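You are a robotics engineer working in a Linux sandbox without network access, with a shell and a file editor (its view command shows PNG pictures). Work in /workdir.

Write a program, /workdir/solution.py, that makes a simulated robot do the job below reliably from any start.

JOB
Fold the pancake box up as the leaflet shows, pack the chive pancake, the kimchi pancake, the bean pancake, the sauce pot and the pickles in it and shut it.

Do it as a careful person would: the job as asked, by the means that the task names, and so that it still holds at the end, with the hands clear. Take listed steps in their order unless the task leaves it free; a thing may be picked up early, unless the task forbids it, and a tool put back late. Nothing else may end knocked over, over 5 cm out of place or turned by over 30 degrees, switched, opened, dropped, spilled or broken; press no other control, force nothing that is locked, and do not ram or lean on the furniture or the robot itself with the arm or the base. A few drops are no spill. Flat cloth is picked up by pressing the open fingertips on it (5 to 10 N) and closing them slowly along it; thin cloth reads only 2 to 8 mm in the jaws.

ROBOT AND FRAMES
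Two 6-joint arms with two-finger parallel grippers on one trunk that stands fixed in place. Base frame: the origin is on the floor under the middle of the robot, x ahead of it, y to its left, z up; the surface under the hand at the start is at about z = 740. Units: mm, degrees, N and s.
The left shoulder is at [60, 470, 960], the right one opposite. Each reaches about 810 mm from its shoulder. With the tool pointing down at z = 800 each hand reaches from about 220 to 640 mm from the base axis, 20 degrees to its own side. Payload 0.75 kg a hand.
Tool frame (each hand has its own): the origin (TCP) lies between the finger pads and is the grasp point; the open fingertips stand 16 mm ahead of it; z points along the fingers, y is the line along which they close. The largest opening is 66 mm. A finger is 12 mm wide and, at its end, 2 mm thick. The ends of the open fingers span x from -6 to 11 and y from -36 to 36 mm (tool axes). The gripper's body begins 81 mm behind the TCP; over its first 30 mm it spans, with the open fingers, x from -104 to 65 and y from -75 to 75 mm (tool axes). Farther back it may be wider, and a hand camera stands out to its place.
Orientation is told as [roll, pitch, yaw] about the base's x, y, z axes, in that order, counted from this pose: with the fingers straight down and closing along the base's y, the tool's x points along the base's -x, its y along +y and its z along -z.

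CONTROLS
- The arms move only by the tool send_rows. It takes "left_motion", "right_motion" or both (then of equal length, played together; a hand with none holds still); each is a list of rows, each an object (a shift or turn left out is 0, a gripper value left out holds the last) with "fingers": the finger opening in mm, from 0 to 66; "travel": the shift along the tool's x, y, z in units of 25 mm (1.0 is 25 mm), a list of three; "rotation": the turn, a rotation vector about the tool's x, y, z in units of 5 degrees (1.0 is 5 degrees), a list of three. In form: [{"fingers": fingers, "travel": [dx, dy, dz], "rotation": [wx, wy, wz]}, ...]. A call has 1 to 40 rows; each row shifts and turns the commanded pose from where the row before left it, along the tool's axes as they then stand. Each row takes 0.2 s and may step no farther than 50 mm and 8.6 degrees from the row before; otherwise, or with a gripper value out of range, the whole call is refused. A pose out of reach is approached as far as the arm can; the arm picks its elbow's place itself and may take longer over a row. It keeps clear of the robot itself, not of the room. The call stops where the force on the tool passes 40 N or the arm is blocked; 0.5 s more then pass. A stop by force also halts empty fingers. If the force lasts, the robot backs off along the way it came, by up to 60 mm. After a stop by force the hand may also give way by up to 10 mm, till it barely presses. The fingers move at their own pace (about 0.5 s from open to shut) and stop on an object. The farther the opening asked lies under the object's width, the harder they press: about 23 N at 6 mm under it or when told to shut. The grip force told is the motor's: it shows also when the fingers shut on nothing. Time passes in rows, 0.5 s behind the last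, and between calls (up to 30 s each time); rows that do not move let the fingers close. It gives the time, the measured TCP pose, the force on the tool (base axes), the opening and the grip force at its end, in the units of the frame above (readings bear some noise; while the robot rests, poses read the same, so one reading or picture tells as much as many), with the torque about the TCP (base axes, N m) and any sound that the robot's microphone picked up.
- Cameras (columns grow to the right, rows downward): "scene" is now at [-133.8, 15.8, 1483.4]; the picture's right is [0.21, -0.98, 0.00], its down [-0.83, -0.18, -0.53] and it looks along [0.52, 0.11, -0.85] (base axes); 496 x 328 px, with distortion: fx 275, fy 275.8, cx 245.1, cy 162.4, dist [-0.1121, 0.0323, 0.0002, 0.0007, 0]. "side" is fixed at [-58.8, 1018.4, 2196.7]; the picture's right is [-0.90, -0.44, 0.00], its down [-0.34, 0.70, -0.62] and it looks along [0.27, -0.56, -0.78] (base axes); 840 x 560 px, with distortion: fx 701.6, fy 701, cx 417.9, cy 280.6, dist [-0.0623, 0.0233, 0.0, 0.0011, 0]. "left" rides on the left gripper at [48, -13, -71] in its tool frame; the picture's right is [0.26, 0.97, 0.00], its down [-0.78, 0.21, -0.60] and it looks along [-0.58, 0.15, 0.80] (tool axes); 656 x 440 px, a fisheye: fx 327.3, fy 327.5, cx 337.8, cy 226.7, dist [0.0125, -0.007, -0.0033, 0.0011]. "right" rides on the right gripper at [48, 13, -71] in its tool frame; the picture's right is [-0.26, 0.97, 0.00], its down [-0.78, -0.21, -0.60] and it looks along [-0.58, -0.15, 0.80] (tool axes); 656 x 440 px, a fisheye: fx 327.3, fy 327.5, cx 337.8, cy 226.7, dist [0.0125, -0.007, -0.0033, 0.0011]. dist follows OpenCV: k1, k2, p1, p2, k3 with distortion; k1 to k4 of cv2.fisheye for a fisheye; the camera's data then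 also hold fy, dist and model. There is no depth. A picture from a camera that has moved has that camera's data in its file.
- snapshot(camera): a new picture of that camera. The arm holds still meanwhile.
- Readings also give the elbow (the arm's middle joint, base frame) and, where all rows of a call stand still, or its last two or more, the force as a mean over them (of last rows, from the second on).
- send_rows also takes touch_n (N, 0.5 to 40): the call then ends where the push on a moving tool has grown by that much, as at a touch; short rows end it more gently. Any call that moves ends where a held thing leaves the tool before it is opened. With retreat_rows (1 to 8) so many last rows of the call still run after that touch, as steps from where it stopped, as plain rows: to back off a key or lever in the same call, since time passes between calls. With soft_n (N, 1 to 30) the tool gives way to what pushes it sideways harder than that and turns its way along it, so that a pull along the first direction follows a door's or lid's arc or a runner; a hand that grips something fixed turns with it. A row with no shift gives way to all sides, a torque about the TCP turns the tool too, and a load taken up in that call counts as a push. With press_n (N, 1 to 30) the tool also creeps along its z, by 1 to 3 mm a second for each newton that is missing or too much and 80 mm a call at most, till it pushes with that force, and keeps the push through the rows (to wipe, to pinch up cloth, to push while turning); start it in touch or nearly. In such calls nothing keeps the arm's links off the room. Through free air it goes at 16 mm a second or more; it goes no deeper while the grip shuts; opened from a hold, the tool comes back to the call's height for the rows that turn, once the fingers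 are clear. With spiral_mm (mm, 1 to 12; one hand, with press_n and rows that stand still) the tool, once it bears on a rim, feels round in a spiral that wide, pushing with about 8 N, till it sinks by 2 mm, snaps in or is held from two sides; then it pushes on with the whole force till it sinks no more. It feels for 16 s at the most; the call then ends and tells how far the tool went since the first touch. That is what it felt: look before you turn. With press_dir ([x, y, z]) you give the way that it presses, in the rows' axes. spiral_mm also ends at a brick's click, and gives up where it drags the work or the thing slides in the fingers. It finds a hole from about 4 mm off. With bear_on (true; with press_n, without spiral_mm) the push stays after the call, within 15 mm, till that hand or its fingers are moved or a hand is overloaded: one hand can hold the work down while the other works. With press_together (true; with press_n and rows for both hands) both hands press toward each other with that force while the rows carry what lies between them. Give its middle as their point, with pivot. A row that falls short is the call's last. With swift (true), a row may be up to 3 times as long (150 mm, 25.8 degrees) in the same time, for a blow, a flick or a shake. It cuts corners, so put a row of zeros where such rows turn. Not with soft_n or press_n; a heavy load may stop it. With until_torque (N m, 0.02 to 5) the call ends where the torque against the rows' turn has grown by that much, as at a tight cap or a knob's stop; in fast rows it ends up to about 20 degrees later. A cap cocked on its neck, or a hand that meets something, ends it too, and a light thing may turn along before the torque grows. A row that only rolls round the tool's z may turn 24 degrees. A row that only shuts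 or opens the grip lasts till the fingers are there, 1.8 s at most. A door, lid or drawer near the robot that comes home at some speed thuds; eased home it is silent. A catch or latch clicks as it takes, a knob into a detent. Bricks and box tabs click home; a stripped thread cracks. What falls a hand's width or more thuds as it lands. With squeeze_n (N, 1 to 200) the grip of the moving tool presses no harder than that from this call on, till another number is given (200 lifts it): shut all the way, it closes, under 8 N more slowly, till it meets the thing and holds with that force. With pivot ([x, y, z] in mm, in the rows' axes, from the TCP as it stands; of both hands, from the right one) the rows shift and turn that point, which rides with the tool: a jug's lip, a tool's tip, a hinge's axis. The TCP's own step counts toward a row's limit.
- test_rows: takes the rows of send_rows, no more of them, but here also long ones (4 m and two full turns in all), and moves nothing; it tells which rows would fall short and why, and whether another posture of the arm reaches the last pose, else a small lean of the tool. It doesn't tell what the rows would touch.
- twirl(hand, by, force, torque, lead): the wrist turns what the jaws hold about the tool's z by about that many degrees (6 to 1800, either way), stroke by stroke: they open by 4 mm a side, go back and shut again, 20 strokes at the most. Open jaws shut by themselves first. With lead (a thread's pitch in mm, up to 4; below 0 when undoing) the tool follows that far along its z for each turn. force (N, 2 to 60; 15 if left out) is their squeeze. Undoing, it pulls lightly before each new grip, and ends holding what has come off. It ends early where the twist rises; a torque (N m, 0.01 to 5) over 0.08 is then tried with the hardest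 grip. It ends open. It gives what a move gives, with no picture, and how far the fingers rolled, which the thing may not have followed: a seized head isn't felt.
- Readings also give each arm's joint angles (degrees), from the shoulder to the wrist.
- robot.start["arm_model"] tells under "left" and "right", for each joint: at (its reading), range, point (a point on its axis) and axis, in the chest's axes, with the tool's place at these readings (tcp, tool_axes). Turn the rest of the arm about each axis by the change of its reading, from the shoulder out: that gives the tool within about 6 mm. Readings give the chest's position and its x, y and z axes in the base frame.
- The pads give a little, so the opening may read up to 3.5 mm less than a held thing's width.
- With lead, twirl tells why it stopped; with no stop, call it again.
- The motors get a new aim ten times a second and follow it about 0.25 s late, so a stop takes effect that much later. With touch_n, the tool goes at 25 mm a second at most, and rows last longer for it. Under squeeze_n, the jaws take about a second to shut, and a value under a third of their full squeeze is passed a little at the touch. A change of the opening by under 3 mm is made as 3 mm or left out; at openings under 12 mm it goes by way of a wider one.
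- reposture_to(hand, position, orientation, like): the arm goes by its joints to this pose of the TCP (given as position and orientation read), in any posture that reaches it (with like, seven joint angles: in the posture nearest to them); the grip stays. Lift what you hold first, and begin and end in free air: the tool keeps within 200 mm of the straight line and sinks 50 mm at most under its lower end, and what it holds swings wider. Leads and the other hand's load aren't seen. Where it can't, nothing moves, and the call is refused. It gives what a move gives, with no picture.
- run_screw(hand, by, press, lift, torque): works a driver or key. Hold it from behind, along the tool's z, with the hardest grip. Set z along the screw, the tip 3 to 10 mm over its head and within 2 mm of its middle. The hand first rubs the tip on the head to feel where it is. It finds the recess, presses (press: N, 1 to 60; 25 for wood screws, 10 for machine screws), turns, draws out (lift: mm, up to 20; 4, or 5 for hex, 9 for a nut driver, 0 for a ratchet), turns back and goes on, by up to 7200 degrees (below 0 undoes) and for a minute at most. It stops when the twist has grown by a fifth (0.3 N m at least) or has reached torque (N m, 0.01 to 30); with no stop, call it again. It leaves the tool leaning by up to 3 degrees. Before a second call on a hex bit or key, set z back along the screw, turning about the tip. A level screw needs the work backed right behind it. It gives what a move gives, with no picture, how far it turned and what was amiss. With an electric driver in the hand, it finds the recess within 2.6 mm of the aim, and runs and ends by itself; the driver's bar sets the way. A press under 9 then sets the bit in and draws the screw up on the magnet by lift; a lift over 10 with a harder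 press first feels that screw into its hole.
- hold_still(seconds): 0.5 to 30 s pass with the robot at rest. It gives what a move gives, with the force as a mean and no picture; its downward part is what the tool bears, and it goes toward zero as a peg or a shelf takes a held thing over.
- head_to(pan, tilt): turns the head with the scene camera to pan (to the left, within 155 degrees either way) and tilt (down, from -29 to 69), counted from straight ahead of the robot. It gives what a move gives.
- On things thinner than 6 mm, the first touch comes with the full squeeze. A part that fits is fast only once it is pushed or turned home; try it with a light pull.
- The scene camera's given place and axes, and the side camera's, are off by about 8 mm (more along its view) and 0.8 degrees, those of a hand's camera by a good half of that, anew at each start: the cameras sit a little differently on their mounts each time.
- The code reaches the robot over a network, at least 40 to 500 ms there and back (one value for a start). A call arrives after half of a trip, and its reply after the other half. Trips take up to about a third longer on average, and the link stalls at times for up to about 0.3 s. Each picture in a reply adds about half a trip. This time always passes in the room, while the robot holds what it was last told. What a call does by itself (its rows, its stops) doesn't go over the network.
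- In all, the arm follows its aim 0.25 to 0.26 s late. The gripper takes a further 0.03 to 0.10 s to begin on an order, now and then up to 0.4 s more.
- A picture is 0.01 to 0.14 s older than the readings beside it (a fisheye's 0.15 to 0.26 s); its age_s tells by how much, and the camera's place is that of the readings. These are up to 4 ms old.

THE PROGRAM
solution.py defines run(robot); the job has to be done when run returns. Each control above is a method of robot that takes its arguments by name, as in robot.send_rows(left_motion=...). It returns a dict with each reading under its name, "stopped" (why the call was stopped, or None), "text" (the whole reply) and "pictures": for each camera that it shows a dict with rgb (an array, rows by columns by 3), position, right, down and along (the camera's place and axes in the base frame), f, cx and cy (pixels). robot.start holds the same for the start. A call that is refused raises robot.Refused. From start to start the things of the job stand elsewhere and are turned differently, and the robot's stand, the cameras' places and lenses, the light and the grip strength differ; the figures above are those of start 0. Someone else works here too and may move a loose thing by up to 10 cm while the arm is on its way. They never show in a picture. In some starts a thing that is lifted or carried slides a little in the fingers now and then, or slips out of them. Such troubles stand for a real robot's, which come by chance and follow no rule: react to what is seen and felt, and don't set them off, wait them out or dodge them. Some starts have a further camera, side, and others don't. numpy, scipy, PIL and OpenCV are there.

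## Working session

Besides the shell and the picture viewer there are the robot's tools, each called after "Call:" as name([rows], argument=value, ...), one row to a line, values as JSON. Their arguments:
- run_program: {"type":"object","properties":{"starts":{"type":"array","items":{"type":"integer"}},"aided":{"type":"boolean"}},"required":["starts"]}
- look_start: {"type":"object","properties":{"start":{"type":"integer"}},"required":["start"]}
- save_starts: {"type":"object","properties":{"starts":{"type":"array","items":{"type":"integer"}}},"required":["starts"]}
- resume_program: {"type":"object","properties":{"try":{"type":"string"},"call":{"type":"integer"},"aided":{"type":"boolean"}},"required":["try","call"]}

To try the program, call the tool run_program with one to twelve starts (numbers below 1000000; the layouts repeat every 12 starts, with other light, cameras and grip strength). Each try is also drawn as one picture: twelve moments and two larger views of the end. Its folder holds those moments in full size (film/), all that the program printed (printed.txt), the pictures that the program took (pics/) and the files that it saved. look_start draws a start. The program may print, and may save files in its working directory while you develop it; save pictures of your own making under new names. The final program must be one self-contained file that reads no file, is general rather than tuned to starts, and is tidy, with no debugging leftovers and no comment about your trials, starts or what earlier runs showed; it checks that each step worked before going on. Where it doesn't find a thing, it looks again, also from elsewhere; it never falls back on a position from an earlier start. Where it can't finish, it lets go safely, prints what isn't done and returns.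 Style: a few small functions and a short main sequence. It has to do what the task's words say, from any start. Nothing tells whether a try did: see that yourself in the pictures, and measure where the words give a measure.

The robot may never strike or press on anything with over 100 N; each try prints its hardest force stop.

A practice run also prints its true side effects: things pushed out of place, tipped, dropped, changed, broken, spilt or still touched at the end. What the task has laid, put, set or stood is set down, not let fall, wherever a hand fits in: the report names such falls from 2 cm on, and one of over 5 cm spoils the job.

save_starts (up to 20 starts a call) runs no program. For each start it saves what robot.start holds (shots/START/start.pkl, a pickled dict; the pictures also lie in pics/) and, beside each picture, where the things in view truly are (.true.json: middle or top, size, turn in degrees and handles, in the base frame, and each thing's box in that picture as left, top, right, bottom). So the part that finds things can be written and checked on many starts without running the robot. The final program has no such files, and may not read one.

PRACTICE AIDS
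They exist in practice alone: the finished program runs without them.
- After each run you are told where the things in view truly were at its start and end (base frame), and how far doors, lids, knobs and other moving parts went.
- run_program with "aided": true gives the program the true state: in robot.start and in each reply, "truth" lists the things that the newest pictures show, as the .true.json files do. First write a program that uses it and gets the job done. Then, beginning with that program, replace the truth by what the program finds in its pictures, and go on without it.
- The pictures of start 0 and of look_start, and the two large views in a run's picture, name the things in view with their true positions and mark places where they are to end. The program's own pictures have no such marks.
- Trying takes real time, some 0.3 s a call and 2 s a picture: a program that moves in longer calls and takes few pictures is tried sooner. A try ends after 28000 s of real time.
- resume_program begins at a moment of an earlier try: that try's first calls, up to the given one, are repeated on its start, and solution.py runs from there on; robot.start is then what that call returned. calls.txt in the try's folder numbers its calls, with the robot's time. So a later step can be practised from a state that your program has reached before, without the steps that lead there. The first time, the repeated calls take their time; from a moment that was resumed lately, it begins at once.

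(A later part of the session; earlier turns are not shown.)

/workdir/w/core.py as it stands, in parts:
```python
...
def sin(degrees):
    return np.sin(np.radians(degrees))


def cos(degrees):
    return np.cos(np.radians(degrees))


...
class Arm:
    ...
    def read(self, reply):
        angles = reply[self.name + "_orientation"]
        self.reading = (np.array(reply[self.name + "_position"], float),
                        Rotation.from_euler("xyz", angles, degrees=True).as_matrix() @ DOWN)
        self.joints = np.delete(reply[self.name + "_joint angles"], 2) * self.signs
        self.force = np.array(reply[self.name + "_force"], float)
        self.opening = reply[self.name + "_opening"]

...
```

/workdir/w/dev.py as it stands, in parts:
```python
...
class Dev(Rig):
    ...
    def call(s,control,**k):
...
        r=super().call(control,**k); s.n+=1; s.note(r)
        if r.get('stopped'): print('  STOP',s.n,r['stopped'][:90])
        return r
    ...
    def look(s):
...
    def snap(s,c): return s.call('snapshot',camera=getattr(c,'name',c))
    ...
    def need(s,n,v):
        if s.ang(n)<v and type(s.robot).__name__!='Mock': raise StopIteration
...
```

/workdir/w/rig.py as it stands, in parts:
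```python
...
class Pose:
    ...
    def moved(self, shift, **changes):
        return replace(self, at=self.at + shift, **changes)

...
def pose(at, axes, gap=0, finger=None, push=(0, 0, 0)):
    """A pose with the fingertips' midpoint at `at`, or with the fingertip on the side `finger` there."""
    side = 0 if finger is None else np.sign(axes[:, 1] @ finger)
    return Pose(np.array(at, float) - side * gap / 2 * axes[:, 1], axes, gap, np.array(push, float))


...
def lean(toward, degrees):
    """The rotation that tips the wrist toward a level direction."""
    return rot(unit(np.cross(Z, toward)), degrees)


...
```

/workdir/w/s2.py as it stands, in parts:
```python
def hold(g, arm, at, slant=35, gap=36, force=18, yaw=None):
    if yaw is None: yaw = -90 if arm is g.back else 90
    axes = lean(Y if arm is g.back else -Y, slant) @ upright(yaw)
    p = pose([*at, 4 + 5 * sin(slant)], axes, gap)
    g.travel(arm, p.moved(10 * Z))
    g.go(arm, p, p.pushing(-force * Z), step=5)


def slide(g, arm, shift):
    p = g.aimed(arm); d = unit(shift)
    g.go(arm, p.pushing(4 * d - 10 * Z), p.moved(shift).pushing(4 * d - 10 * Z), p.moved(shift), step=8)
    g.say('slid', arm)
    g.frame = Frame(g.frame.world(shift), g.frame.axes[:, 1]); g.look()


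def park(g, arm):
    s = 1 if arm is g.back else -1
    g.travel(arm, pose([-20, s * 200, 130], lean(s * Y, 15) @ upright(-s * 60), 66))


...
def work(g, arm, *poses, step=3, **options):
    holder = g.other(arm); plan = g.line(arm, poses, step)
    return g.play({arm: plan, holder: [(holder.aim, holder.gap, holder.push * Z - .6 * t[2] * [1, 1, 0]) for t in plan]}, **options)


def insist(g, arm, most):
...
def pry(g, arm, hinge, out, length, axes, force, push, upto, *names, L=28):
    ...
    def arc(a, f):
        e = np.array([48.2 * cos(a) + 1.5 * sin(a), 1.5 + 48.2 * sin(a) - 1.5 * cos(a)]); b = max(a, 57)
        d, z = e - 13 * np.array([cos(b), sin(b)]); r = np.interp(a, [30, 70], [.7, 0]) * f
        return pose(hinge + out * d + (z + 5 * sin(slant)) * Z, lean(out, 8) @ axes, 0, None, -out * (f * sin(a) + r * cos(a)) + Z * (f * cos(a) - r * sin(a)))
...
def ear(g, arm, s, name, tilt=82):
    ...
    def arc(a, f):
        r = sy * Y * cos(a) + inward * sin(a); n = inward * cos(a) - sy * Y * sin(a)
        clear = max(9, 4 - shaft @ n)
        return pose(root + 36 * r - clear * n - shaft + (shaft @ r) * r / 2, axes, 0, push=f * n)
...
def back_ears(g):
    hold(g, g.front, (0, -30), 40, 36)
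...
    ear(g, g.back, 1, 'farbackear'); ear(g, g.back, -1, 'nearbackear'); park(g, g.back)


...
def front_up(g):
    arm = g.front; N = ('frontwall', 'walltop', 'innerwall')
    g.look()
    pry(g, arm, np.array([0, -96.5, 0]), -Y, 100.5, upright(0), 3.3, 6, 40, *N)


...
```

```bash
cd /workdir/w; cat dev.py s2.py mk.py dry.sh
```

```text
import pickle, base64
from scipy.spatial import cKDTree
np.set_printoptions(precision=1,suppress=True,linewidth=190)
SHORT=lambda n:n.replace('pancake box','').strip().replace(' ','') or 'box'
OFF={394:0,439:2,477:4}
OFFS=[[0.48, -0.19, 0.18, -0.84, 1.03, 1.8], [-0.83, -0.21, 0.03, 2.61, 1.14, -2.19], [1.5, -0.31, 0.42, -3.61, -0.39, 1.38], [-0.83, -0.45, 0.01, 2.7, -0.47, -0.24], [0.1, 0.27, -0.56, -0.19, 0.15, -2.71], [0.86, -0.03, -0.12, -1.98, -0.46, -0.89]]
SHIFT={394:(3.3,-.6),439:(-1.6,-.7),477:(-.6,.3)}
def _cub(x,y,z,d=9):
    g=np.stack(np.meshgrid(*[np.linspace(a,b,int(abs(b-a)/d)+2) for a,b in(x,y,z)],indexing='ij'),-1); m=np.ones(g.shape[:3],bool); m[1:-1,1:-1,1:-1]=0; return g[m]
BODY=np.r_[_cub((-20,20),(-77,77),(-100,-73)),_cub((20,67),(-30,30),(-93,-72)),_cub((-110,-40),(-22,22),(-138,-92)),_cub((-38,25),(-35,35),(-225,-100))]
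def fingers(gap):
    out=[]
    for z in np.linspace(16.4,-73,24):
        x0=np.interp(-z,[-16.4,50,73],[-1,-26,-20]); x1=np.interp(-z,[-16.4,35,50,73],[9.3,20,29,20]); y0=(16.4-z)*.088; y1=np.interp(-z,[-16.4,10,35,57],[2,13,22,26])
        for x in np.linspace(x0,x1,7):
            out+=[(x,s*(gap/2+y0),z) for s in(1,-1)]+[(4+(x-4)*.4,s*(gap/2+y1),z) for s in(1,-1)]
    return np.array(out)
def cloud(arm,q,gap,links=True):
    t,R=arm.forward(q); tcp=t-R@TIP; w=tcp-HAND*R[:,2]; e=arm.shoulder+UPPER*(rot(Z,q[0])@rot(Y,q[1]+CRANK))[:,2]
    F=rot(Z,q[0])@rot(Y,q[1]+q[2])
    return np.r_[BODY@R.T+tcp,_cub((-28,28),(-32,32),(0,300),15)@F.T+e],fingers(gap)@R.T+tcp
def f0(v): return ','.join(f'{x:.0f}' for x in np.round(v)+0.)
class Dev(Rig):
    def __init__(s,robot):
        super().__init__(robot); s.truth={}; s.fresh=set(); s.log=[]; s.n=0; s.worst={}; s.note(robot.start); s.tag=''
    def __getstate__(s): return {k:v for k,v in s.__dict__.items() if k not in('robot','log')}
    def note(s,r):
        if 'truth' in r: s.fresh=set()
        for t in r.get('truth',[]):
            n=SHORT(t['name'])
            if n=='box': s.tsense=np.sign(cos(t['yaw']))
            s.truth[n]=t; s.fresh.add(n)
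        if 't' in r: s.t=r['t']
        s.log.append({**{k:v for k,v in r.items() if k!='pictures'},'n':s.n,'aim':[a.aim for a in s.arms],'q':[a.joints+a.offsets for a in s.arms]})
        for l in r.get('text','').split('\n'):
            if 'sound' in l or 'heard' in l: print('   ',s.n,l)
    def call(s,control,**k):
        if (type(s.robot).__name__=='Mock'): s.robot.rig=s
        r=super().call(control,**k); s.n+=1; s.note(r)
        if r.get('stopped'): print('  STOP',s.n,r['stopped'][:90])
        return r
    def low(s,key,v,lim):
        if v<lim: s.worst[key]=min(v,s.worst.get(key,1e9))
    def play(s,plans,wait=1,**k):
        if (type(s.robot).__name__=='Mock'):
          for i in range(max(map(len,plans.values()))):
            cl=[]
            for a in s.arms:
                q,gap,_=plans[a][min(i,len(plans[a])-1)] if a in plans else (a.aim,a.gap,0)
                b,f=cloud(a,q,gap); c=np.r_[b,f]; cl.append(c); n='B' if a is s.back else 'F'
                if a not in plans: continue
                s.low(n+'reach',600-np.linalg.norm(a.wrist(*a.forward(q))),15); s.low(n+'q2',70-q[1],4); s.low(n+'q4',175-abs(q[3]),15); s.low(n+'q5',min(126-q[4],q[4]+105),6); s.low(n+'q6',175-abs(q[5]),10); s.low(n+'sing',abs(q[4]),6)
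                s.low(n+'table',b[:,2].min()-740,15); s.low(n+'plat',np.hypot(np.maximum(c[:,0]-175,0),np.maximum(c[:,2]-833,0)).min(),45)
                s.low(n+'leaf',np.min(np.where((abs(c[:,1])<330)&(c[:,2]<1020),615+(c[:,2]-740)*.4-c[:,0],99)),10)
            s.low('hands',cKDTree(cl[0]).query(cl[1],distance_upper_bound=40)[0].min(),25)
        return super().play(plans,wait,**k)
    def home(s):
        s.key=int(s.truth['box']['centre'][0]); k=OFF.get(s.key)
        for i,a in enumerate(s.arms):
            if k is not None: a.offsets=np.array(OFFS[k+i])
            p=np.array([330,400*(1-2*i),980.])
            s.call('reposture_to',hand=a.name,position=p.tolist(),orientation=[0,0,0],like=s.robot.start[a.name+'_joint angles']); a.rebase(); a.command=(p,DOWN)
        s.call('head_to',pan=0,tilt=52); s.snap('scene'); s.look()
    def trueframe(s):
        b=s.truth['box']; return Frame(np.array(b['centre'][:2])+SHIFT.get(s.key,(0,0)),rot(Z,b['yaw'])@Y)
    def look(s):
        if not (type(s.robot).__name__=='Mock') or s.n<6: s.frame=s.trueframe()
    def snap(s,c): return s.call('snapshot',camera=getattr(c,'name',c))
    def ang(s,n):
        for a,b in(('far','right' if s.tsense>0 else 'left'),('near','left' if s.tsense>0 else 'right')): n=n.replace(a,b)
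        return s.truth[n]['now'] if n in s.fresh else np.nan
    def say(s,tag,arm=None,*names):
        f=s.trueframe(); o=[f'{s.n} {tag}']
        if arm: a,r=s.aimed(arm),s.reached(arm); o+=['at',f0(r.at),'e',f0(r.at-a.at),'P',f0(a.push),'F',f0(arm.force@s.frame.axes),f'g{arm.opening:.0f}']
        o+=['box',f0([*s.frame.local(f.origin)[:2],atan(*(f.axes[:,0]@s.frame.axes)[1::-1]),s.truth['box']['tilt']])]+[f'{n}={s.ang(n):.3g}' for n in names]
        if s.worst: o+=['!!']+[f'{k}:{v:.0f}' for k,v in s.worst.items()]
        s.worst={}; print(*o)
    def need(s,n,v):
        if s.ang(n)<v and type(s.robot).__name__!='Mock': raise StopIteration
    def mark(s,name):
        s.say('== '+name); pickle.dump((s.n,{**s.__getstate__(),'arms':[a.__dict__ for a in s.arms],'frame':s.frame.__dict__}),open(f'ck_{name}.pkl','wb'))
def run(robot):
    g=Dev(robot); todo=STEPS
    if RESUME:
        name,blob=RESUME; d=pickle.loads(base64.b64decode(blob))[1]
        for a,v in zip(g.arms,d.pop('arms')): a.__dict__.update(v)
        g.frame.__dict__.update(d.pop('frame')); g.__dict__.update(d); todo=STEPS[[f.__name__ for f in STEPS].index(name)+1:]
    else: g.home()
    try:
        for f in todo:
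            f(g); g.mark(f.__name__)
            if f.__name__==UNTIL: break
    except StopIteration: print('ABORT')
    finally: pickle.dump(g.log,open('log.pkl','wb'))


def hold(g, arm, at, slant=35, gap=36, force=18, yaw=None):
    if yaw is None: yaw = -90 if arm is g.back else 90
    axes = lean(Y if arm is g.back else -Y, slant) @ upright(yaw)
    p = pose([*at, 4 + 5 * sin(slant)], axes, gap)
    g.travel(arm, p.moved(10 * Z))
    g.go(arm, p, p.pushing(-force * Z), step=5)


def slide(g, arm, shift):
    p = g.aimed(arm); d = unit(shift)
    g.go(arm, p.pushing(4 * d - 10 * Z), p.moved(shift).pushing(4 * d - 10 * Z), p.moved(shift), step=8)
    g.say('slid', arm)
    g.frame = Frame(g.frame.world(shift), g.frame.axes[:, 1]); g.look()


def park(g, arm):
    s = 1 if arm is g.back else -1
    g.travel(arm, pose([-20, s * 200, 130], lean(s * Y, 15) @ upright(-s * 60), 66))


def warm(g):
    for z, x in ((150, 0), (220, -40), (130, 10), (200, 30)):
        g.play({a: g.line(a, [pose([x - 40, s * 250, z], upright(0), 66)], 30) for a, s in ((g.back, 1), (g.front, -1))})
        for a in g.arms: a.learn()


def work(g, arm, *poses, step=3, **options):
    holder = g.other(arm); plan = g.line(arm, poses, step)
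    return g.play({arm: plan, holder: [(holder.aim, holder.gap, holder.push * Z - .6 * t[2] * [1, 1, 0]) for t in plan]}, **options)


def insist(g, arm, most):
    for i in range(4):
        p = g.aimed(arm); t = unit(p.push); w = g.frame.axes @ t
        lag = (p.at - g.reached(arm).at) @ t
        more = min(lag / (w @ arm.compliance() @ w), most / 4, most - p.push @ t)
        if lag < 1 or more < .05: break
        work(g, arm, p.pushing(p.push + more * t))


def pry(g, arm, hinge, out, length, axes, force, push, upto, *names, L=28):
    low = 1.2 + 5 * abs(axes[2, 0])
    def fing(d, z, slope, f=(0, 0)):
        return pose(hinge + out * d + (z + low) * Z, lean(out, slope) @ axes, 66, out, -f[0] * out + f[1] * Z)
    r = length - 2
    g.travel(arm, fing(length + 6, 10, 10)); g.settle(arm)
    work(g, arm, fing(length + 6, 0, 10, (0, -3)), fing(r, 0, 10, (.55 * push, -1)), fing(r, 7, 10, (.6 * push, 1)), step=2); g.say('up', arm, *names)
    work(g, arm, fing(r, 5, 10), fing(length + 4, 4, 10), fing(length + 4, 0, 10, (0, -3))); g.say('dn', arm, *names)
    work(g, arm, fing(r, 0, 10, (.8 * push, -1)), fing(r, 0, 10, (push, 0)), fing(r, 2, L, (push, 1))); g.say('in', arm, *names)
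    work(g, arm, *[fing(r * cos(b), r * sin(b), L, (push * min(1, 1.4 - b / 70), force * min(b / 20, 1) * (1 - b / 90))) for b in range(5, upto + 1, 5)], step=5, wait=5); g.say('lift', arm, *names)
    work(g, arm, fing(r * cos(upto * .7), r * sin(upto * .7), L, (push / 3, force / 4)), fing(r, r * sin(upto / 2), L - 10), fing(length + 6, r * sin(upto / 2), 10), step=5); g.say('rel', arm, *names)
    g.look(); g.need(names[0], 8)


def side(g, arm, s, slant, name):
    hinge, out, axes = np.array([s * 101.5, 45, 0]), s * X, lean(Y, slant) @ upright(-90)
    pry(g, arm, hinge, out, 48.2, axes, 7, 10, 45, name)
    def arc(a, f):
        e = np.array([48.2 * cos(a) + 1.5 * sin(a), 1.5 + 48.2 * sin(a) - 1.5 * cos(a)]); b = max(a, 57)
        d, z = e - 13 * np.array([cos(b), sin(b)]); r = np.interp(a, [30, 70], [.7, 0]) * f
        return pose(hinge + out * d + (z + 5 * sin(slant)) * Z, lean(out, 8) @ axes, 0, None, -out * (f * sin(a) + r * cos(a)) + Z * (f * cos(a) - r * sin(a)))
    g.travel(arm, arc(18, 0).moved(6 * out), 45)
    work(g, arm, arc(18, 0), *[arc(a, 6.5 * min(1, (a - 18) / 25)) for a in np.linspace(22, 138, 14)], step=6); g.say('arc', arm, name)
    insist(g, arm, 10); g.say('ins', arm, name)
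    g.call('hold_still', seconds=30 if s > 0 else 8); g.say('held', arm, name)
    work(g, arm, *[arc(a, 6.5 * max(0, (a - 82) / 56)) for a in np.linspace(130, 55, 8)], step=6); g.say('rel', arm, name); g.need(name, 60)
    park(g, arm)


def near_side(g):
    hold(g, g.front, (-35, 0), 36, 0, yaw=65)
    g.snap('scene')
    side(g, g.back, -1, 20, 'nearside')


def far_side(g):
    slide(g, g.front, -85 * X)
    hold(g, g.front, (35, 0), 36, 0, yaw=105); g.snap('scene'); g.look()
    side(g, g.back, 1, 38, 'farside')


def poking(g, arm, at, reach=540):
    away = g.frame.local(arm.shoulder) - at; away[2] = 0
    slant = np.degrees(np.arcsin(np.clip((np.linalg.norm(away) - reach) / 216, .15, .7)))
    return lean(away, slant) @ upright(atan(-away[1], -away[0]))


def ear(g, arm, s, name, tilt=82):
    sy = 1 if arm is g.back else -1
    up = np.array([s * cos(tilt), 0, sin(tilt)]); inward = np.array([-s * sin(tilt), 0, cos(tilt)])
    root = np.array([s * 101.5, sy * 93.3, 1.5]) + 46 * up
    axes = poking(g, arm, root) if s > 0 else lean(X, 15) @ lean(sy * Y, 10) @ upright(-10 * sy)
    shaft = -axes[:, 2] * 18 / (-axes[:, 2] @ up)
    def arc(a, f):
        r = sy * Y * cos(a) + inward * sin(a); n = inward * cos(a) - sy * Y * sin(a)
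        clear = max(9, 4 - shaft @ n)
        return pose(root + 36 * r - clear * n - shaft + (shaft @ r) * r / 2, axes, 0, push=f * n)
    g.travel(arm, arc(-25, 0), 75)
    work(g, arm, *[arc(a, 1.6 * np.clip(a / 25, 0, 1)) for a in np.linspace(-10, 145, 14)], step=9); g.say('arc', arm, name)
    insist(g, arm, 4); g.call('hold_still', seconds=8); g.say('held', arm, name)
    work(g, arm, *[arc(a, 1.6 * max(0, (a - 85) / 60)) for a in np.linspace(135, 70, 6)], step=9); g.say('rel', arm, name, name[:-7 if sy > 0 else -8] + 'side')


def back_ears(g):
    hold(g, g.front, (0, -30), 40, 36)
    slide(g, g.front, 35 * X); g.snap('scene')
    ear(g, g.back, 1, 'farbackear'); ear(g, g.back, -1, 'nearbackear'); park(g, g.back)


def front_ears(g):
    park(g, g.front); g.snap(g.front); g.look()
    hold(g, g.back, (0, 30), 45, 24)
    ear(g, g.front, 1, 'farfrontear'); ear(g, g.front, -1, 'nearfrontear'); park(g, g.front); g.snap(g.front)


def front_up(g):
    arm = g.front; N = ('frontwall', 'walltop', 'innerwall')
    g.look()
    pry(g, arm, np.array([0, -96.5, 0]), -Y, 100.5, upright(0), 3.3, 6, 40, *N)


def front_over(g):
    arm = g.front; N = ('frontwall', 'walltop', 'innerwall', 'nearfrontear', 'farfrontear')
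    axes = lean(-X, 10) @ upright(0)
    def arc(a, f):
        b = max(a, 55); e = np.array([0, -96.5 - 99 * cos(a) + 12 * cos(b), 1.5 + 99 * sin(a) - 12 * sin(b)])
        n = np.array([0, sin(a), cos(a)]); r = np.array([0, cos(a), -sin(a)]) * np.interp(a, [30, 70], [.7, 0])
        return pose(e - 3 * Y, lean(-Y, np.interp(a, [60, 95], [15, 0])) @ axes, np.interp(a, [40, 95], [0, 30]), Y, f * (n + r))
    def over(a, f):
        n = np.array([0, cos(a), -sin(a)]); e = np.array([0, -96.5 + 6.5 * sin(a / 2), 49.7 + 6.5 * cos(a / 2)]) + 33 * np.array([0, sin(a), cos(a)]) - 2 * n
        return pose(e + Z, axes, np.interp(a, [20, 70], [30, 46]) if a < 90 else e[1] + np.interp(a, [90, 130], [104, 99]), Y, f * n * np.interp(a, [110, 160], [1, 0]))
    g.travel(arm, arc(12, 0).moved(-8 * Y), 60)
    work(g, arm, *[arc(a, 3.3 * np.clip((a - 15) / 25, 0, 1)) for a in np.linspace(15, 98, 12)], step=8); g.say('up', arm, *N); g.snap('side')
    for a in (50, 80, 110, 140, 170):
        work(g, arm, *[over(b, 7) for b in (a - 20, a - 10, a)], step=5); g.say(f'over{a}', arm, *N)
        if a in (80, 140): g.snap(g.back)
    work(g, arm, pose([0, -93.3, 18], axes, 0), wait=5); g.say('shut', arm, *N); g.snap(g.back)
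    work(g, arm, pose([0, -93.3, 18], axes, 50), wait=5); g.say('open', arm, *N)
    park(g, arm); g.say('off', arm, *N); g.snap(g.back); g.snap(g.front)


STEPS = [warm, near_side, far_side, back_ears, front_ears, front_up, front_over]
# mk.py steps.py [resume=run:name] [until=name] [dry=7,0]
import sys,base64,glob,pickle,os
a=dict(x.split('=') for x in sys.argv[2:]); res=None
if 'resume' in a:
    r,n=a['resume'].split(':'); f=glob.glob(f'/workdir/runs/{r}*/ck_{n}.pkl')[0]; res=(n,base64.b64encode(open(f,'rb').read())); print('resume',f.split('/')[-2],'call',pickle.load(open(f,'rb'))[0])
src=''.join(open(f).read() for f in ['core.py','rig.py',*sys.argv[1].split('+'),'dev.py'])+f'\nRESUME={res!r}\nUNTIL={a.get("until")!r}\n'
open('../solution.py','w').write(src)
if 'dry' in a:
    sys.path.insert(0,'/workdir'); import solution as S, numpy as np, json
    os.makedirs('/tmp/dry',exist_ok=True); os.chdir('/tmp/dry')
    class Mock:
        rig=None
        class Refused(Exception): pass
        def __init__(s,i):
            s.start=pickle.load(open(f'/workdir/shots/{i}/start.pkl','rb')); s.start['truth']=json.load(open(f'/workdir/shots/{i}/pics/000_scene.true.json'))['things']; s.r={k:v for k,v in s.start.items() if k not in('pictures','text')}; s.r['stopped']=None
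        def put(s,a,q,gap):
            t,R=a.forward(q); s.r.update({a.name+'_position':t-R@S.TIP,a.name+'_orientation':S.Rotation.from_matrix(R@S.DOWN).as_euler('xyz',degrees=True),a.name+'_joint angles':np.insert(q*a.signs,2,0),a.name+'_opening':gap})
        def send_rows(s,**k):
            for a in s.rig.arms:
                s.put(a,a.aim-a.offsets,a.gap)
                for r in k.get(a.name+'_motion',[]):
                    s.r['t']+=.2
                    if np.linalg.norm(r['travel'])>2 or np.linalg.norm(r['rotation'])>1.72: print('REFUSED',s.rig.n,np.linalg.norm(r['travel'])*25,np.linalg.norm(r['rotation'])*5)
            return dict(s.r)
        def reposture_to(s,hand,position,orientation,like):
            a=s.rig.arms[hand=='right']; s.put(a,a.inverse(position+S.DOWN@S.TIP,S.DOWN,a.joints),66); return dict(s.r)
        def __getattr__(s,n): return lambda **k:dict(s.r)
    for i in eval('np.r_['+a['dry']+']'): print('--- start',i); S.run(Mock(i))
python3 mk.py "$@" | grep -E '!!|REF|---|resume|Error|line' | sed 's/ e 0,0,0.*!!/ !!/'
```

```bash
cd /workdir; cat w/s1.py; cat runs/021*/printed.txt | tail -50; ls runs/021*/ runs/021*/pics runs/021*/film; cat w/v.py w/lg.py
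```

```text
def hold(g, arm, at, yaw, slant=30, gap=50, force=18):
    axes = lean(-rot(Z, yaw) @ X, slant) @ upright(yaw)
    p = pose([*at, 4 + 5 * sin(slant)], axes, gap)
    g.travel(arm, p.moved(10 * Z))
    g.go(arm, p, p.pushing(-force * Z), step=5)


def warm(g):
    for z, x in ((150, 0), (220, -40), (130, 10), (200, 30)):
        g.play({a: g.line(a, [pose([x - 40, s * 250, z], upright(0), 66)], 30) for a, s in ((g.back, 1), (g.front, -1))})
        for a in g.arms: a.learn()


def side(g, arm, s, y, slant, name, goals):
    out = s * X; sy = np.sign(y); holder = g.other(arm); grip = g.aimed(holder)
    def fing(d, z, L, push=(0, 0)):
        axes = lean(out, L) @ lean(sy * Y, slant) @ upright(-90 * sy)
        return pose(out * (101.5 + d) + y * Y + (z + 1.2 + 5 * sin(slant)) * Z, axes, 66, out, -push[0] * out + push[1] * Z)
    def both(*poses, step=3):
        a = g.line(arm, poses, step); F = g.frame.axes
        g.play({arm: a, holder: [(holder.aim, holder.gap, F @ grip.push - .6 * t[2] * [1, 1, 0]) for t in a]})
    def now():
        r = g.reached(arm); t = r.at + 33 * r.axes[:, 1] * np.sign(r.axes[:, 1] @ out) - (g.reached(holder).at - h0) * [1, 1, 0]
        return t @ out - 101.5, t[2] - 1.2 - 5 * sin(slant)
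    say = lambda t: g.say(f'{t} dz {now()[0]:.1f},{now()[1]:.1f} h {f0(g.reached(holder).at - h0)}', arm, name)
    h0 = g.reached(holder).at
    g.travel(arm, fing(56, 10, 12)); g.settle(arm); g.snap(holder)
    both(fing(56, 0, 12, (0, -3)))
    both(fing(48, 0, 12, (6, -1))); say('in')
    both(fing(48, 7, 12, (7, 1)), step=2); say('up')
    both(fing(48, 0, 12, (0, -2)), fing(51, 0, 12, (0, -2))); say('dn')
    both(fing(47, 0, 12, (8, -1)), fing(47, 0, 22, (10, 0))); say('in')
    for a in (15, 30, 45):
        both(*[fing(47 * cos(b), 47 * sin(b), 22, (10, min(.35 * b, 7) * (1 - b / 90))) for b in (a - 10, a - 5, a)], step=4); say(f'lift{a}')
    both(*[fing(47 * cos(b), 47 * sin(b), 22, f) for b, f in ((30, (5, 2)), (15, (0, 0)))], fing(50, 2, 22), step=5); say('rel')
    def arc(a, f):
        e = np.array([48.2 * cos(a) + 1.5 * sin(a), 1.5 + 48.2 * sin(a) - 1.5 * cos(a)]); b = max(a, 62)
        d, z = e - 13 * np.array([cos(b), sin(b)]); r = np.interp(a, [30, 70], [5, 0]) * (f > 0)
        return fing(d, max(z, 1), 22, (f * sin(a) + r * cos(a), f * cos(a) - r * sin(a)))
    rest = 18; f = 6.5
    for goal in goals:
        both(arc(rest, 0), *[arc(a, f * min(1, (a - rest) / max(25, rest))) for a in np.linspace(rest + 3, goal, 12)], step=5); say(f'arc{goal}')
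        for i in range(4):
            t = g.frame.axes @ (-sin(goal) * out + cos(goal) * Z)
            lag = (g.aimed(arm).at - g.reached(arm).at + (g.reached(holder).at - h0) * [1, 1, 0]) @ (t @ g.frame.axes)
            if lag < 1: break
            f += min(2, lag / (t @ arm.compliance() @ t)); both(arc(goal, f))
        say(f'  f{f:.1f}')
        rest = goal * .5
        if goal == 120.1: g.call('hold_still', seconds=15); say('  held')
        both(*[arc(a, f * max(0, (a - rest) / rest)) for a in np.linspace(goal, rest - 20, 12)], step=5); say('  rel')
    g.call('hold_still', seconds=15); say('wait'); g.snap(holder)


def near_side(g):
    hold(g, g.front, (0, -40), 70, 35, 36)
    side(g, g.back, -1, 65, 20, 'nearside', (120, 120.1, 140, 160, 172))


STEPS = [warm, near_side]
8 == warm box 0,0,0,0
18 up at -115,46,12 e 0,1,-3 P 6,0,1 F -4,-1,-7 g66 box 0,0,0,0 nearside=3.8
19 dn at -121,47,9 e 0,2,0 P 0,0,-3 F 0,0,13 g66 box 0,0,0,0 nearside=1.3
20 in at -119,46,21 e 0,1,0 P 10,0,1 F -8,1,2 g66 box 0,0,0,0 nearside=3.1
21 lift at -106,46,52 e -1,1,1 P 8,0,4 F -7,-5,-6 g66 box 0,0,0,0 nearside=44.2
22 rel at -123,45,27 e 0,0,1 P 0,0,0 F 0,7,2 g66 box 0,0,0,0 nearside=20.1
26 arc at -79,46,28 e -3,1,0 P 4,0,-5 F -5,8,7 g0 box 0,0,0,0 nearside=135
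29 ins at -78,46,27 e -2,1,-1 P 6,0,-6 F -6,4,8 g0 box 0,0,0,0 nearside=136
30 held at -78,46,27 e -2,1,-1 P 6,0,-6 F -5,3,8 g0 box 0,0,0,0 nearside=137
31 rel at -122,46,31 e 1,1,0 P 0,0,0 F -1,2,3 g0 box 0,0,0,0 nearside=81.1
33 == near_side box 0,0,0,0
34 slid at -119,-7,6 e 1,-7,-1 P 0,0,-18 F 4,1,13 g0 box -81,-8,-6,0
45 up at 118,48,14 e 3,3,-3 P -6,0,1 F 14,-9,-8 g66 box 0,0,0,0 farside=5.3
46 dn at 122,46,9 e 0,1,-1 P 0,0,-3 F -7,9,7 g65 box 0,0,1,0 farside=1.2
47 in at 122,48,23 e 3,3,2 P -10,0,1 F 1,7,1 g66 box 0,0,1,0 farside=6.2
48 lift at 108,47,52 e 3,2,0 P -8,0,4 F 16,-10,-7 g66 box -1,0,1,0 farside=46
49 rel at 124,46,24 e 1,1,-4 P 0,0,0 F 9,-11,-5 g66 box -1,0,1,0 farside=17.8
53 arc at 56,45,16 e -20,0,-14 P -4,0,-5 F 6,-9,-5 g0 box 1,0,0,0 farside=14.7
53 ins at 56,45,16 e -20,0,-14 P -4,0,-5 F 6,-9,-5 g0 box 1,0,0,0 farside=14.7
54 held at 56,45,16 e -20,0,-14 P -4,0,-5 F 6,-8,-4 g0 box 1,1,0,0 farside=14.7
55 rel at 122,44,31 e -1,-1,-1 P 0,0,0 F -6,7,3 g0 box 1,1,0,0 farside=14.7
ABORT
runs/021_start7/:
calls.txt
ck_near_side.pkl
ck_warm.pkl
film
film.png
log.pkl
pics
printed.txt
solution.py

runs/021_start7/film:
00_0s.png
01_10s.png
02_20s.png
03_27s.png
04_39s.png
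05_53s.png
06_70s.png
07_83s.png
08_94s.png
09_101s.png
10_116s.png
11_155s.png

runs/021_start7/pics:
000_left.json
000_left.png
000_right.json
000_right.png
000_scene.json
000_scene.png
000_side.json
000_side.png
004_scene.json
004_scene.png
014_scene.json
014_scene.png
050_scene.json
050_scene.png
import sys,glob
from cam import *
# v.py run idx,idx,... [cols] [scale]
d=sorted(glob.glob('/workdir/runs/'+(sys.argv[1] if sys.argv[1]!='-' else '')+'*'))[-1]
fs=[f for f in sorted(glob.glob(d+'/pics/*.png'),key=lambda f:int(f.split('/')[-1].split('_')[0])) if '/000_' not in f]
sel=eval('np.r_['+sys.argv[2]+']') if len(sys.argv)>2 and sys.argv[2]!='all' else range(len(fs))
print(len(fs),[fs[i].split('/')[-1] for i in sel])
def im(f):
    a=load(f)['rgb']
    if 'side' in f: return cv2.resize(a[140:420,210:630],(656,440),interpolation=cv2.INTER_CUBIC)
    if 'scene' in f: return cv2.resize(a[80:244,125:371],(656,440),interpolation=cv2.INTER_CUBIC)
    return a[::-1,::-1]
sheet([im(fs[i]) for i in sel],int(sys.argv[3]) if len(sys.argv)>3 else 3,scale=float(sys.argv[4]) if len(sys.argv)>4 else .75)
import pickle,sys,glob
L=pickle.load(open(sorted(glob.glob(f'/workdir/runs/{sys.argv[1].strip("-")}*'))[-1]+'/log.pkl','rb'))
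last=None
for r in L:
    d={t['name'].replace('pancake box ','').replace(' ',''):t.get('now') for t in r.get('truth',[])}
    v=[d.get(n) for n in sys.argv[2:]]
    if v!=last: print(r['n'],r.get('t'),*v,end=' | ')
    last=v
```

View /workdir/start0/pics/000_side.png

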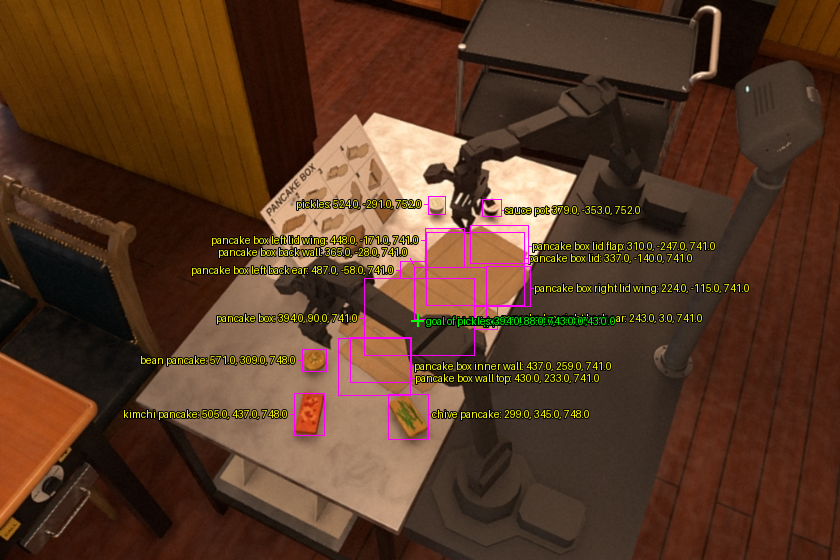

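```bash
cd /workdir/w; python3 - <<'E'
s=open('s2.py').read()
old=s[s.index("    def arc(a, f):\n        e = np.array([48.2"):s.index("    work(g, arm, arc(18, 0), *[arc(a, 6.5 * min")]
new='''    def arc(a, f):
        e = np.array([48.2 * cos(a) + 1.5 * sin(a), 1.5 + 48.2 * sin(a) - 1.5 * cos(a)]); b = max(a, 62)
        d, z = e - 13 * np.array([cos(b), sin(b)]); r = np.interp(a, [30, 70], [5, 0]) * min(1, f / 2)
        return pose(hinge + out * d + (max(z, 1) + 1.2 + 5 * sin(slant)) * Z, lean(out, np.interp(a, [50, 110], [22, 8])) @ axes, np.interp(a, [20, 90], [60, 30]), out, -out * (f * sin(a) + r * cos(a)) + Z * (f * cos(a) - r * sin(a)))
    work(g, arm, arc(18, 0).moved(8 * out))
'''
s=s.replace(old,new); open('s2.py','w').write(s)
E
sh dry.sh s2.py dry=7; python3 mk.py s2.py resume=021:near_side
```

```text
--- start 7
59 arc at -82,67,32 !! Bplat:42
resume 021_start7 call 33
```

Call:
resume_program(try="021_start7", call=33, aided=true)

```text
start 7: the program ran to its end; ended at 314 s after 78 calls; force stops 1, the hardest at 40 N; side effects: none; picture: runs/022_start7/film.png
truly, at the start (base frame, mm): pancake box middle [477.0, -37.0, 741.0], turned 20.0 degrees; chive pancake middle [349.0, 373.0, 748.0], turned -29.0 degrees; pancake box inside top [476.0, -35.0, 743.0], turned 20.0 degrees; kimchi pancake middle [580.0, 500.0, 748.0], turned -153.0 degrees; bean pancake middle [636.0, 223.0, 748.0], turned -170.0 degrees; sauce pot middle [712.0, -292.0, 752.0], turned 151.0 degrees; pickles middle [528.0, -303.0, 752.0], turned 162.0 degrees; pancake box lid flap middle [356.0, 289.0, 741.0], turned to 0.0 degrees (shut 90.0, open 0.0); pancake box lid middle [395.0, 185.0, 741.0], turned to 0.0 degrees (shut 90.0,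 open 0.0); pancake box right lid wing middle [502.0, 228.0, 741.0], turned to 0.0 degrees (shut 90.0, open 0.0); pancake box left lid wing middle [285.0, 148.0, 741.0], turned to 0.0 degrees (shut 90.0, open 0.0); pancake box back wall middle [435.0, 77.0, 741.0], turned to -0.0 degrees (shut 90.0, open 0.0); pancake box left side middle [359.0, -80.0, 741.0], turned to 0.0 degrees (shut 90.0, open 0.0); pancake box right back ear middle [553.0, 120.0, 741.0], turned to 0.0 degrees (shut 90.0, open 0.0); pancake box left back ear middle [317.0, 32.0, 741.0], turned to 0.0 degrees (shut 90.0, open 0.0); pancake box left front ear middle [401.0, -195.0, 741.0], turned to -0.0 degrees (shut 90.0, open 0.0)
truly, at the end (base frame, mm): pancake box middle [457.0, 0.0, 742.0], turned 22.0 degrees; chive pancake middle [340.0, 401.0, 748.0], turned -11.0 degrees; pancake box inside top [456.0, 2.0, 743.0], turned 22.0 degrees; kimchi pancake middle [580.0, 500.0, 748.0], turned -153.0 degrees; bean pancake middle [636.0, 223.0, 748.0], turned -170.0 degrees; sauce pot middle [712.0, -292.0, 752.0], turned 151.0 degrees; pickles middle [528.0, -303.0, 752.0], turned 162.0 degrees; pancake box inner wall middle [522.0, -162.0, 742.0], turned to 0.4 degrees (shut 90.0, open 0.0); pancake box wall top middle [512.0, -138.0, 742.0], turned to -0.2 degrees (shut 90.0, open 0.0); pancake box left side middle [359.0, -39.0, 765.0], turned to 81.1 degrees (shut 90.0, open 0.0); pancake box front wall middle [502.0, -112.0, 742.0], turned to 0.0 degrees (shut 90.0, open 0.0); pancake box right front ear middle [567.0, -59.0, 773.0], turned to 85.4 degrees (shut 90.0, open 0.0); pancake box left front ear middle [406.0, -152.0, 765.0], turned to 3.2 degrees (shut 90.0, open 0.0);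 pancake box right side middle [558.0, 40.0, 765.0], turned to 73.1 degrees (shut 90.0, open 0.0); pancake box back wall middle [412.0, 112.0, 742.0], turned to 0.0 degrees (shut 90.0, open 0.0); pancake box right back ear middle [498.0, 120.0, 772.0], turned to 83.4 degrees (shut 90.0, open 0.0)
truly, parts that move: pancake box lid flap turns from 90 (shut) to 0 (open) degrees: 0 at the start, 0 to 0 on the way, 0 at the end; pancake box lid turns from 90 (shut) to 0 (open) degrees: 0 at the start, 0 to 0 on the way, 0 at the end; pancake box right lid wing turns from 90 (shut) to 0 (open) degrees: 0 at the start, 0 to 0 on the way, 0 at the end; pancake box left lid wing turns from 90 (shut) to 0 (open) degrees: 0 at the start, 0 to 0.1 on the way, 0.1 at the end; pancake box back wall turns from 90 (shut) to 0 (open) degrees: -0 at the start, -5.8 to -0 on the way, 0 at the end; pancake box left side turns from 90 (shut) to 0 (open) degrees: 0 at the start, 0 to 136.7 on the way, 81.1 at the end; pancake box right back ear turns from 90 (shut) to 0 (open) degrees: 0 at the start, -4.1 to 141.4 on the way, 83.4 at the end; pancake box left back ear turns from 90 (shut) to 0 (open) degrees: 0 at the start, -4.5 to 14.1 on the way, 2 at the end
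t 122,49,23 e 3,4,2 P -10,0,1 F 0,7,0 g66 box -1,0,1,0 farside=5.6
48 lift at 108,48,52 e 3,3,0 P -8,0,4 F 16,-10,-6 g66 box -1,0,1,0 farside=45.4
49 rel at 124,47,23 e 1,2,-4 P 0,0,0 F 9,-11,-5 g66 box -1,0,1,0 farside=21.2
51 arc at 68,50,29 e 7,5,-4 P -4,0,-5 F 11,-10,0 g31 box 0,1,0,0 farside=134
55 ins at 67,51,28 e 6,6,-4 P -6,0,-6 F 11,-9,1 g31 box 0,1,0,0 farside=136
56 held at 67,51,28 e 5,6,-4 P -6,0,-6 F 11,-6,2 g31 box -1,0,0,0 farside=136
57 rel at 103,46,39 e 0,1,-1 P 0,0,0 F -7,8,2 g45 box -1,0,0,0 farside=81.3
59 == far_side box -1,0,0,0
64 slid at 30,-27,7 e -5,3,0 P 0,0,-18 F -3,0,23 g36 box 26,5,1,0
68 arc at 81,64,34 e -1,-1,1 P 1,-1,0 F -6,10,1 g0 box 0,0,0,0 farbackear=141
69 held at 81,64,34 e -1,-1,1 P 1,-1,0 F -6,9,2 g0 box 0,0,0,0 farbackear=141
70 rel at 75,110,32 e -2,0,-1 P 0,0,0 F 6,-9,-3 g0 box 0,0,0,0 farbackear=83.7 farside=74.2
74 arc at -82,73,36 e 0,7,3 P -1,-1,0 F -6,30,15 g0 box 12,-22,1,1 nearbackear=14.1
78 held at -84,72,35 e -2,5,3 P -3,-2,0 F -3,22,11 g0 box 13,-24,1,1 nearbackear=11.3
79 rel at -87,109,34 e -9,-3,1 P 0,0,0 F 2,-10,-3 g0 box 13,-23,1,0 nearbackear=6.3 nearside=105
81 == back_ears box 13,-23,1,0
90 arc at 84,-68,34 e 1,0,2 P 1,1,0 F -11,-3,2 g0 box 0,0,-1,0 farfrontear=145
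91 held at 84,-68,34 e 1,0,2 P 1,1,0 F -9,-4,1 g0 box 0,0,-1,0 farfrontear=145
92 rel at 79,-113,33 e -1,0,0 P 0,0,0 F -8,-3,2 g0 box 0,0,-1,0 farfrontear=85.8 farside=73.1
  STOP 96 stopped in row 16 (left hand): the force on the tool passed its limit at 40 N (the reading
96 arc at -67,-118,31 e 0,0,0 P 0,0,0 F 3,0,1 g0 box 22,5,6,0 nearfrontear=4.2
solution.py:350: RuntimeWarning: invalid value encountered in scalar divide
  more = min(lag / (w @ arm.compliance() @ w), most / 4, most - p.push @ t)
97 held at -66,-123,31 e 2,-6,0 P 0,0,0 F 2,0,0 g0 box 24,3,7,0 nearfrontear=5.4
98 rel at -76,-114,40 e 3,-2,7 P 0,0,0 F 10,2,-4 g0 box 35,31,6,0 nearfrontear=3.2 nearside=81.2
101 == front_ears box 35,31,6,0
107 up at -1,-147,17 e -1,16,3 P 0,4,1 F 7,0,-4 g66 box 2,18,0,0 frontwall=0.1 walltop=-0.2 innerwall=0.8
108 dn at -1,-166,7 e -1,2,0 P 0,0,-3 F 4,0,10 g65 box 2,18,0,0 frontwall=0.1 walltop=-0.2 innerwall=0.8
109 in at -3,-141,23 e -3,25,4 P 0,6,1 F -12,0,2 g66 box 4,32,-1,0 frontwall=0 walltop=-0.2 innerwall=0.4
110 lift at -2,-122,85 e -2,21,5 P 0,5,2 F 0,0,-4 g66 box 4,32,-1,0 frontwall=0 walltop=-0.2 innerwall=0.4
111 rel at 1,-169,41 e 1,2,1 P 0,0,0 F -9,-1,1 g66 box 4,32,-1,0 frontwall=0 walltop=-0.2 innerwall=0.4
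ABORT
```

View /workdir/runs/022_start7/film.png

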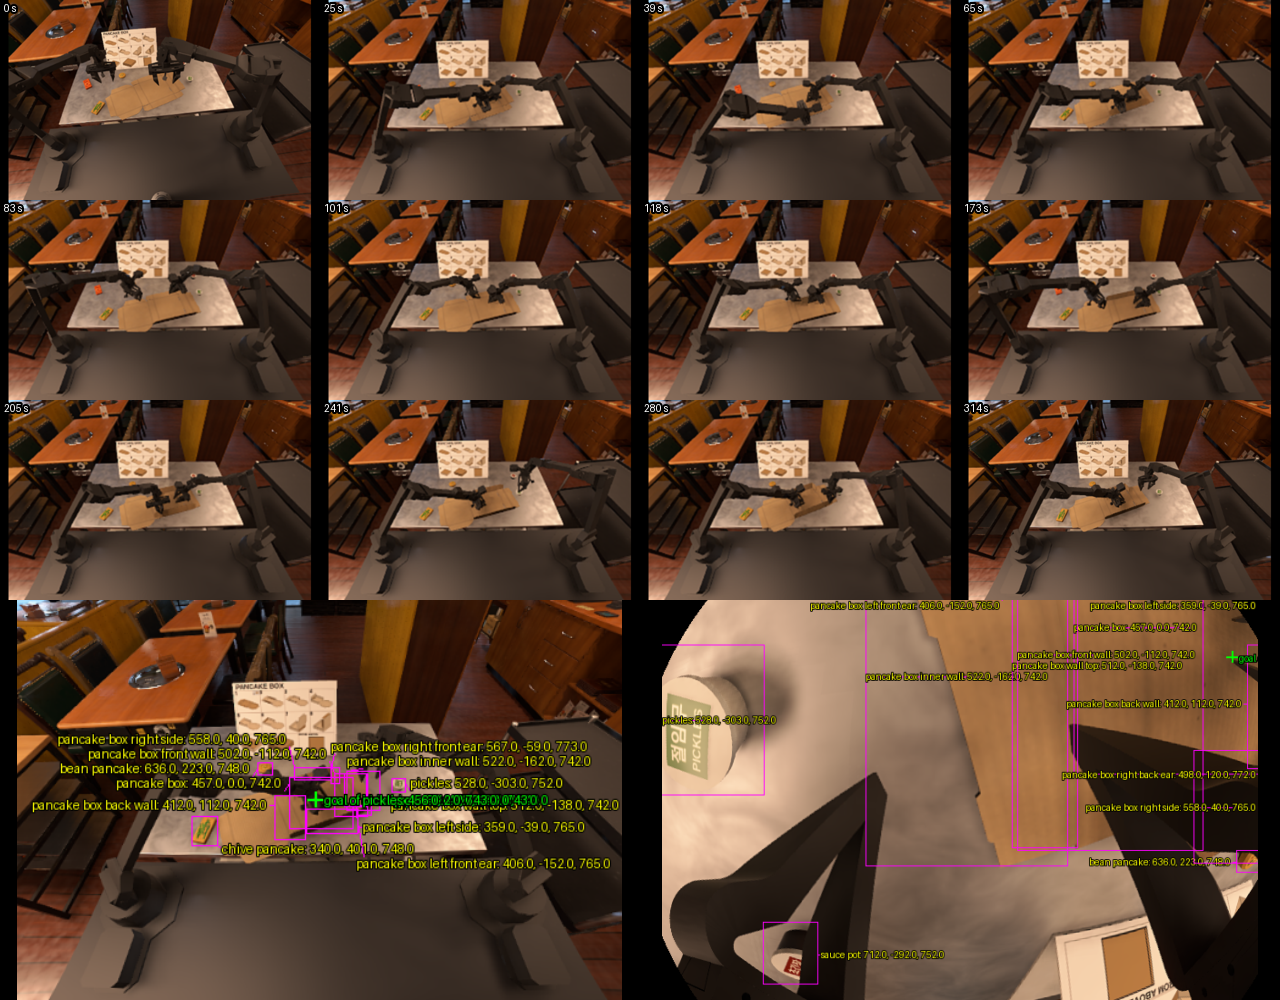

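```bash
cd /workdir/w; python3 lg.py 022 rightside rightbackear rightfrontear leftside leftbackear leftfrontear; ls ../runs/022*/
```

```text
0 73.0 0.0 None None 81.1 -1.2 -1.2 | 34 77.2 0.0 None None 80.9 -1.2 -1.2 | 35 80.7 None 0.0 None 80.9 -1.2 -1.2 | 36 83.1 0.0 0.0 0.0 80.9 None None | 40 92.3 0.0 0.0 0.0 80.9 None -1.2 | 45 100.8 5.6 0.0 0.0 80.9 None -1.2 | 46 103.2 0.7 0.0 0.0 80.9 None -1.2 | 47 106.0 5.6 0.0 0.0 80.9 None -1.2 | 48 109.4 45.4 0.0 0.0 80.9 None -1.2 | 49 111.8 21.2 0.0 0.0 80.9 None -1.2 | 51 118.1 134.4 -0.3 -0.3 80.9 None -1.2 | 52 119.1 134.5 -0.6 -0.6 80.9 None -1.2 | 53 120.1 135.0 -1.2 -1.2 80.9 None -1.2 | 54 121.2 135.7 -2.4 -2.4 80.9 None -1.2 | 55 122.2 136.0 -3.0 -3.1 80.9 None -1.2 | 56 152.8 136.5 -4.1 -4.1 80.8 None -1.2 | 57 156.0 81.3 -1.0 -1.0 80.8 None -1.2 | 59 163.2 81.3 -1.0 -1.0 80.8 -1.2 None | 60 166.7 81.2 -1.0 -1.0 80.8 -1.2 None | 61 168.5 81.2 None -1.0 80.8 -1.2 -1.2 | 62 170.3 81.2 None -1.0 80.8 None -1.2 | 64 175.9 81.1 None -1.0 80.8 -1.2 -1.2 | 66 179.1 81.1 -1.0 -1.0 80.8 None -1.2 | 68 184.3 74.2 141.4 -1.0 80.8 None -1.2 | 70 195.1 74.2 83.7 -1.0 80.8 None -1.2 | 72 200.3 74.2 None -1.0 80.8 -1.2 -1.2 | 74 205.5 74.2 None -1.0 116.4 14.1 -1.2 | 75 206.5 74.2 None -1.0 116.4 13.7 -1.2 | 76 207.5 74.2 None -1.0 116.5 13.2 -1.2 | 77 208.5 74.2 None -1.0 116.5 12.8 -1.2 | 78 217.1 74.2 None -1.0 114.6 11.3 -1.2 | 79 219.5 74.2 None -1.0 104.7 6.3 -1.2 | 80 221.3 74.2 None -1.0 81.1 3.3 -1.2 | 81 225.2 74.2 83.6 -1.0 81.1 None -1.2 | 82 228.6 74.2 None None 81.1 3.3 -1.2 | 83 231.8 None None None None 3.3 -1.2 | 85 236.6 74.2 83.6 None 81.1 3.3 -1.2 | 87 241.0 74.2 83.6 None 81.1 3.3 -1.1 | 88 245.5 74.2 83.6 -1.0 81.1 3.3 None | 89 246.8 74.7 83.6 1.7 81.1 3.3 None | 90 250.7 73.1 83.6 144.7 81.1 3.3 None | 91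 259.3 73.1 83.6 144.8 81.1 3.3 None | 92 261.9 73.1 83.6 85.8 81.1 3.3 None | 94 266.1 73.1 83.6 85.8 81.1 3.3 -1.1 | 95 267.5 73.1 83.6 None 81.1 3.3 -1.1 | 96 271.2 73.1 83.5 None 108.6 2.0 4.2 | 97 279.8 73.1 83.5 None 105.6 2.0 5.4 | 98 283.2 73.1 83.4 None 81.2 2.0 3.2 | 99 285.1 73.1 83.4 85.5 81.2 2.0 3.2 | 102 292.3 73.1 83.4 85.5 81.2 2.0 None | 103 294.1 73.1 83.4 85.5 81.2 None 3.2 | 107 300.7 73.1 83.4 85.5 81.1 None 3.2 | 109 305.5 73.1 83.4 85.4 81.1 None 3.2 | calls.txt
ck_back_ears.pkl
ck_far_side.pkl
ck_front_ears.pkl
film
film.png
log.pkl
pics
printed.txt
solution.py
```

```bash
cd /workdir/w
python3 - <<'E'
s=open('s2.py').read()
old=s[s.index("def back_ears(g):"):s.index("def front_up(g):")]
new='''def back_ears(g):
    hold(g, g.front, (0, 10), 30, 50)
    slide(g, g.front, 35 * X)
    for s, n in ((1, 'far'), (-1, 'near')):
        hold(g, g.front, (s * 83, -20), 35, 0, 10); g.look()
        ear(g, g.back, s, n + 'backear')
    park(g, g.back)


def front_ears(g):
    park(g, g.front); g.snap(g.front); g.look()
    for s, n in ((1, 'far'), (-1, 'near')):
        hold(g, g.back, (s * 83, 20), 35, 0, 10); g.look()
        ear(g, g.front, s, n + 'frontear')
    park(g, g.front); g.snap(g.front)


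'''
s=s.replace(old,new)
s=s.replace("    g.look()\n    pry(g, arm, np.array([0, -96.5","    hold(g, g.back, (0, 10), 30, 40); g.look()\n    pry(g, arm, np.array([0, -96.5")
s=s.replace("seconds=30 if s > 0 else 8","seconds=5").replace("insist(g, arm, 4); g.call('hold_still', seconds=8)","insist(g, arm, 4); g.call('hold_still', seconds=3)")
s=s.replace("name[:-7 if sy > 0 else -8] + 'side')","name[:-7 if sy > 0 else -8] + 'side'); g.need(name, 60)")
open('s2.py','w').write(s)
E
sh dry.sh s2.py dry=7; python3 mk.py s2.py resume=022:far_side
```

```text
--- start 7
56 arc at 82,66,33 !! Freach:10 Fq2:2 hands:2
58 rel at 77,111,33 !! Freach:13 Fq2:2 hands:2
66 arc at -82,67,32 !! Freach:10 Fq2:2 hands:2 Bplat:42
68 rel at -79,112,33 !! hands:7
79 arc at 83,-68,32 !! hands:19
81 rel at 80,-114,33 !! hands:24
89 arc at -82,-67,32 !! hands:2
91 rel at -79,-112,33 !! hands:7
109 up at 0,-102,88 !! hands:4
111 over50 at 0,-90,79 !! hands:1
112 over80 at 0,-83,63 !! hands:1
114 over110 at 0,-80,45 !! hands:1
115 over140 at 0,-83,29 !! hands:2
117 over170 at 0,-91,19 !! hands:4
118 shut at 0,-93,18 !! hands:9
120 open at 0,-93,18 !! hands:9
122 off at -20,-200,130 !! hands:1
resume 022_start7 call 59
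```

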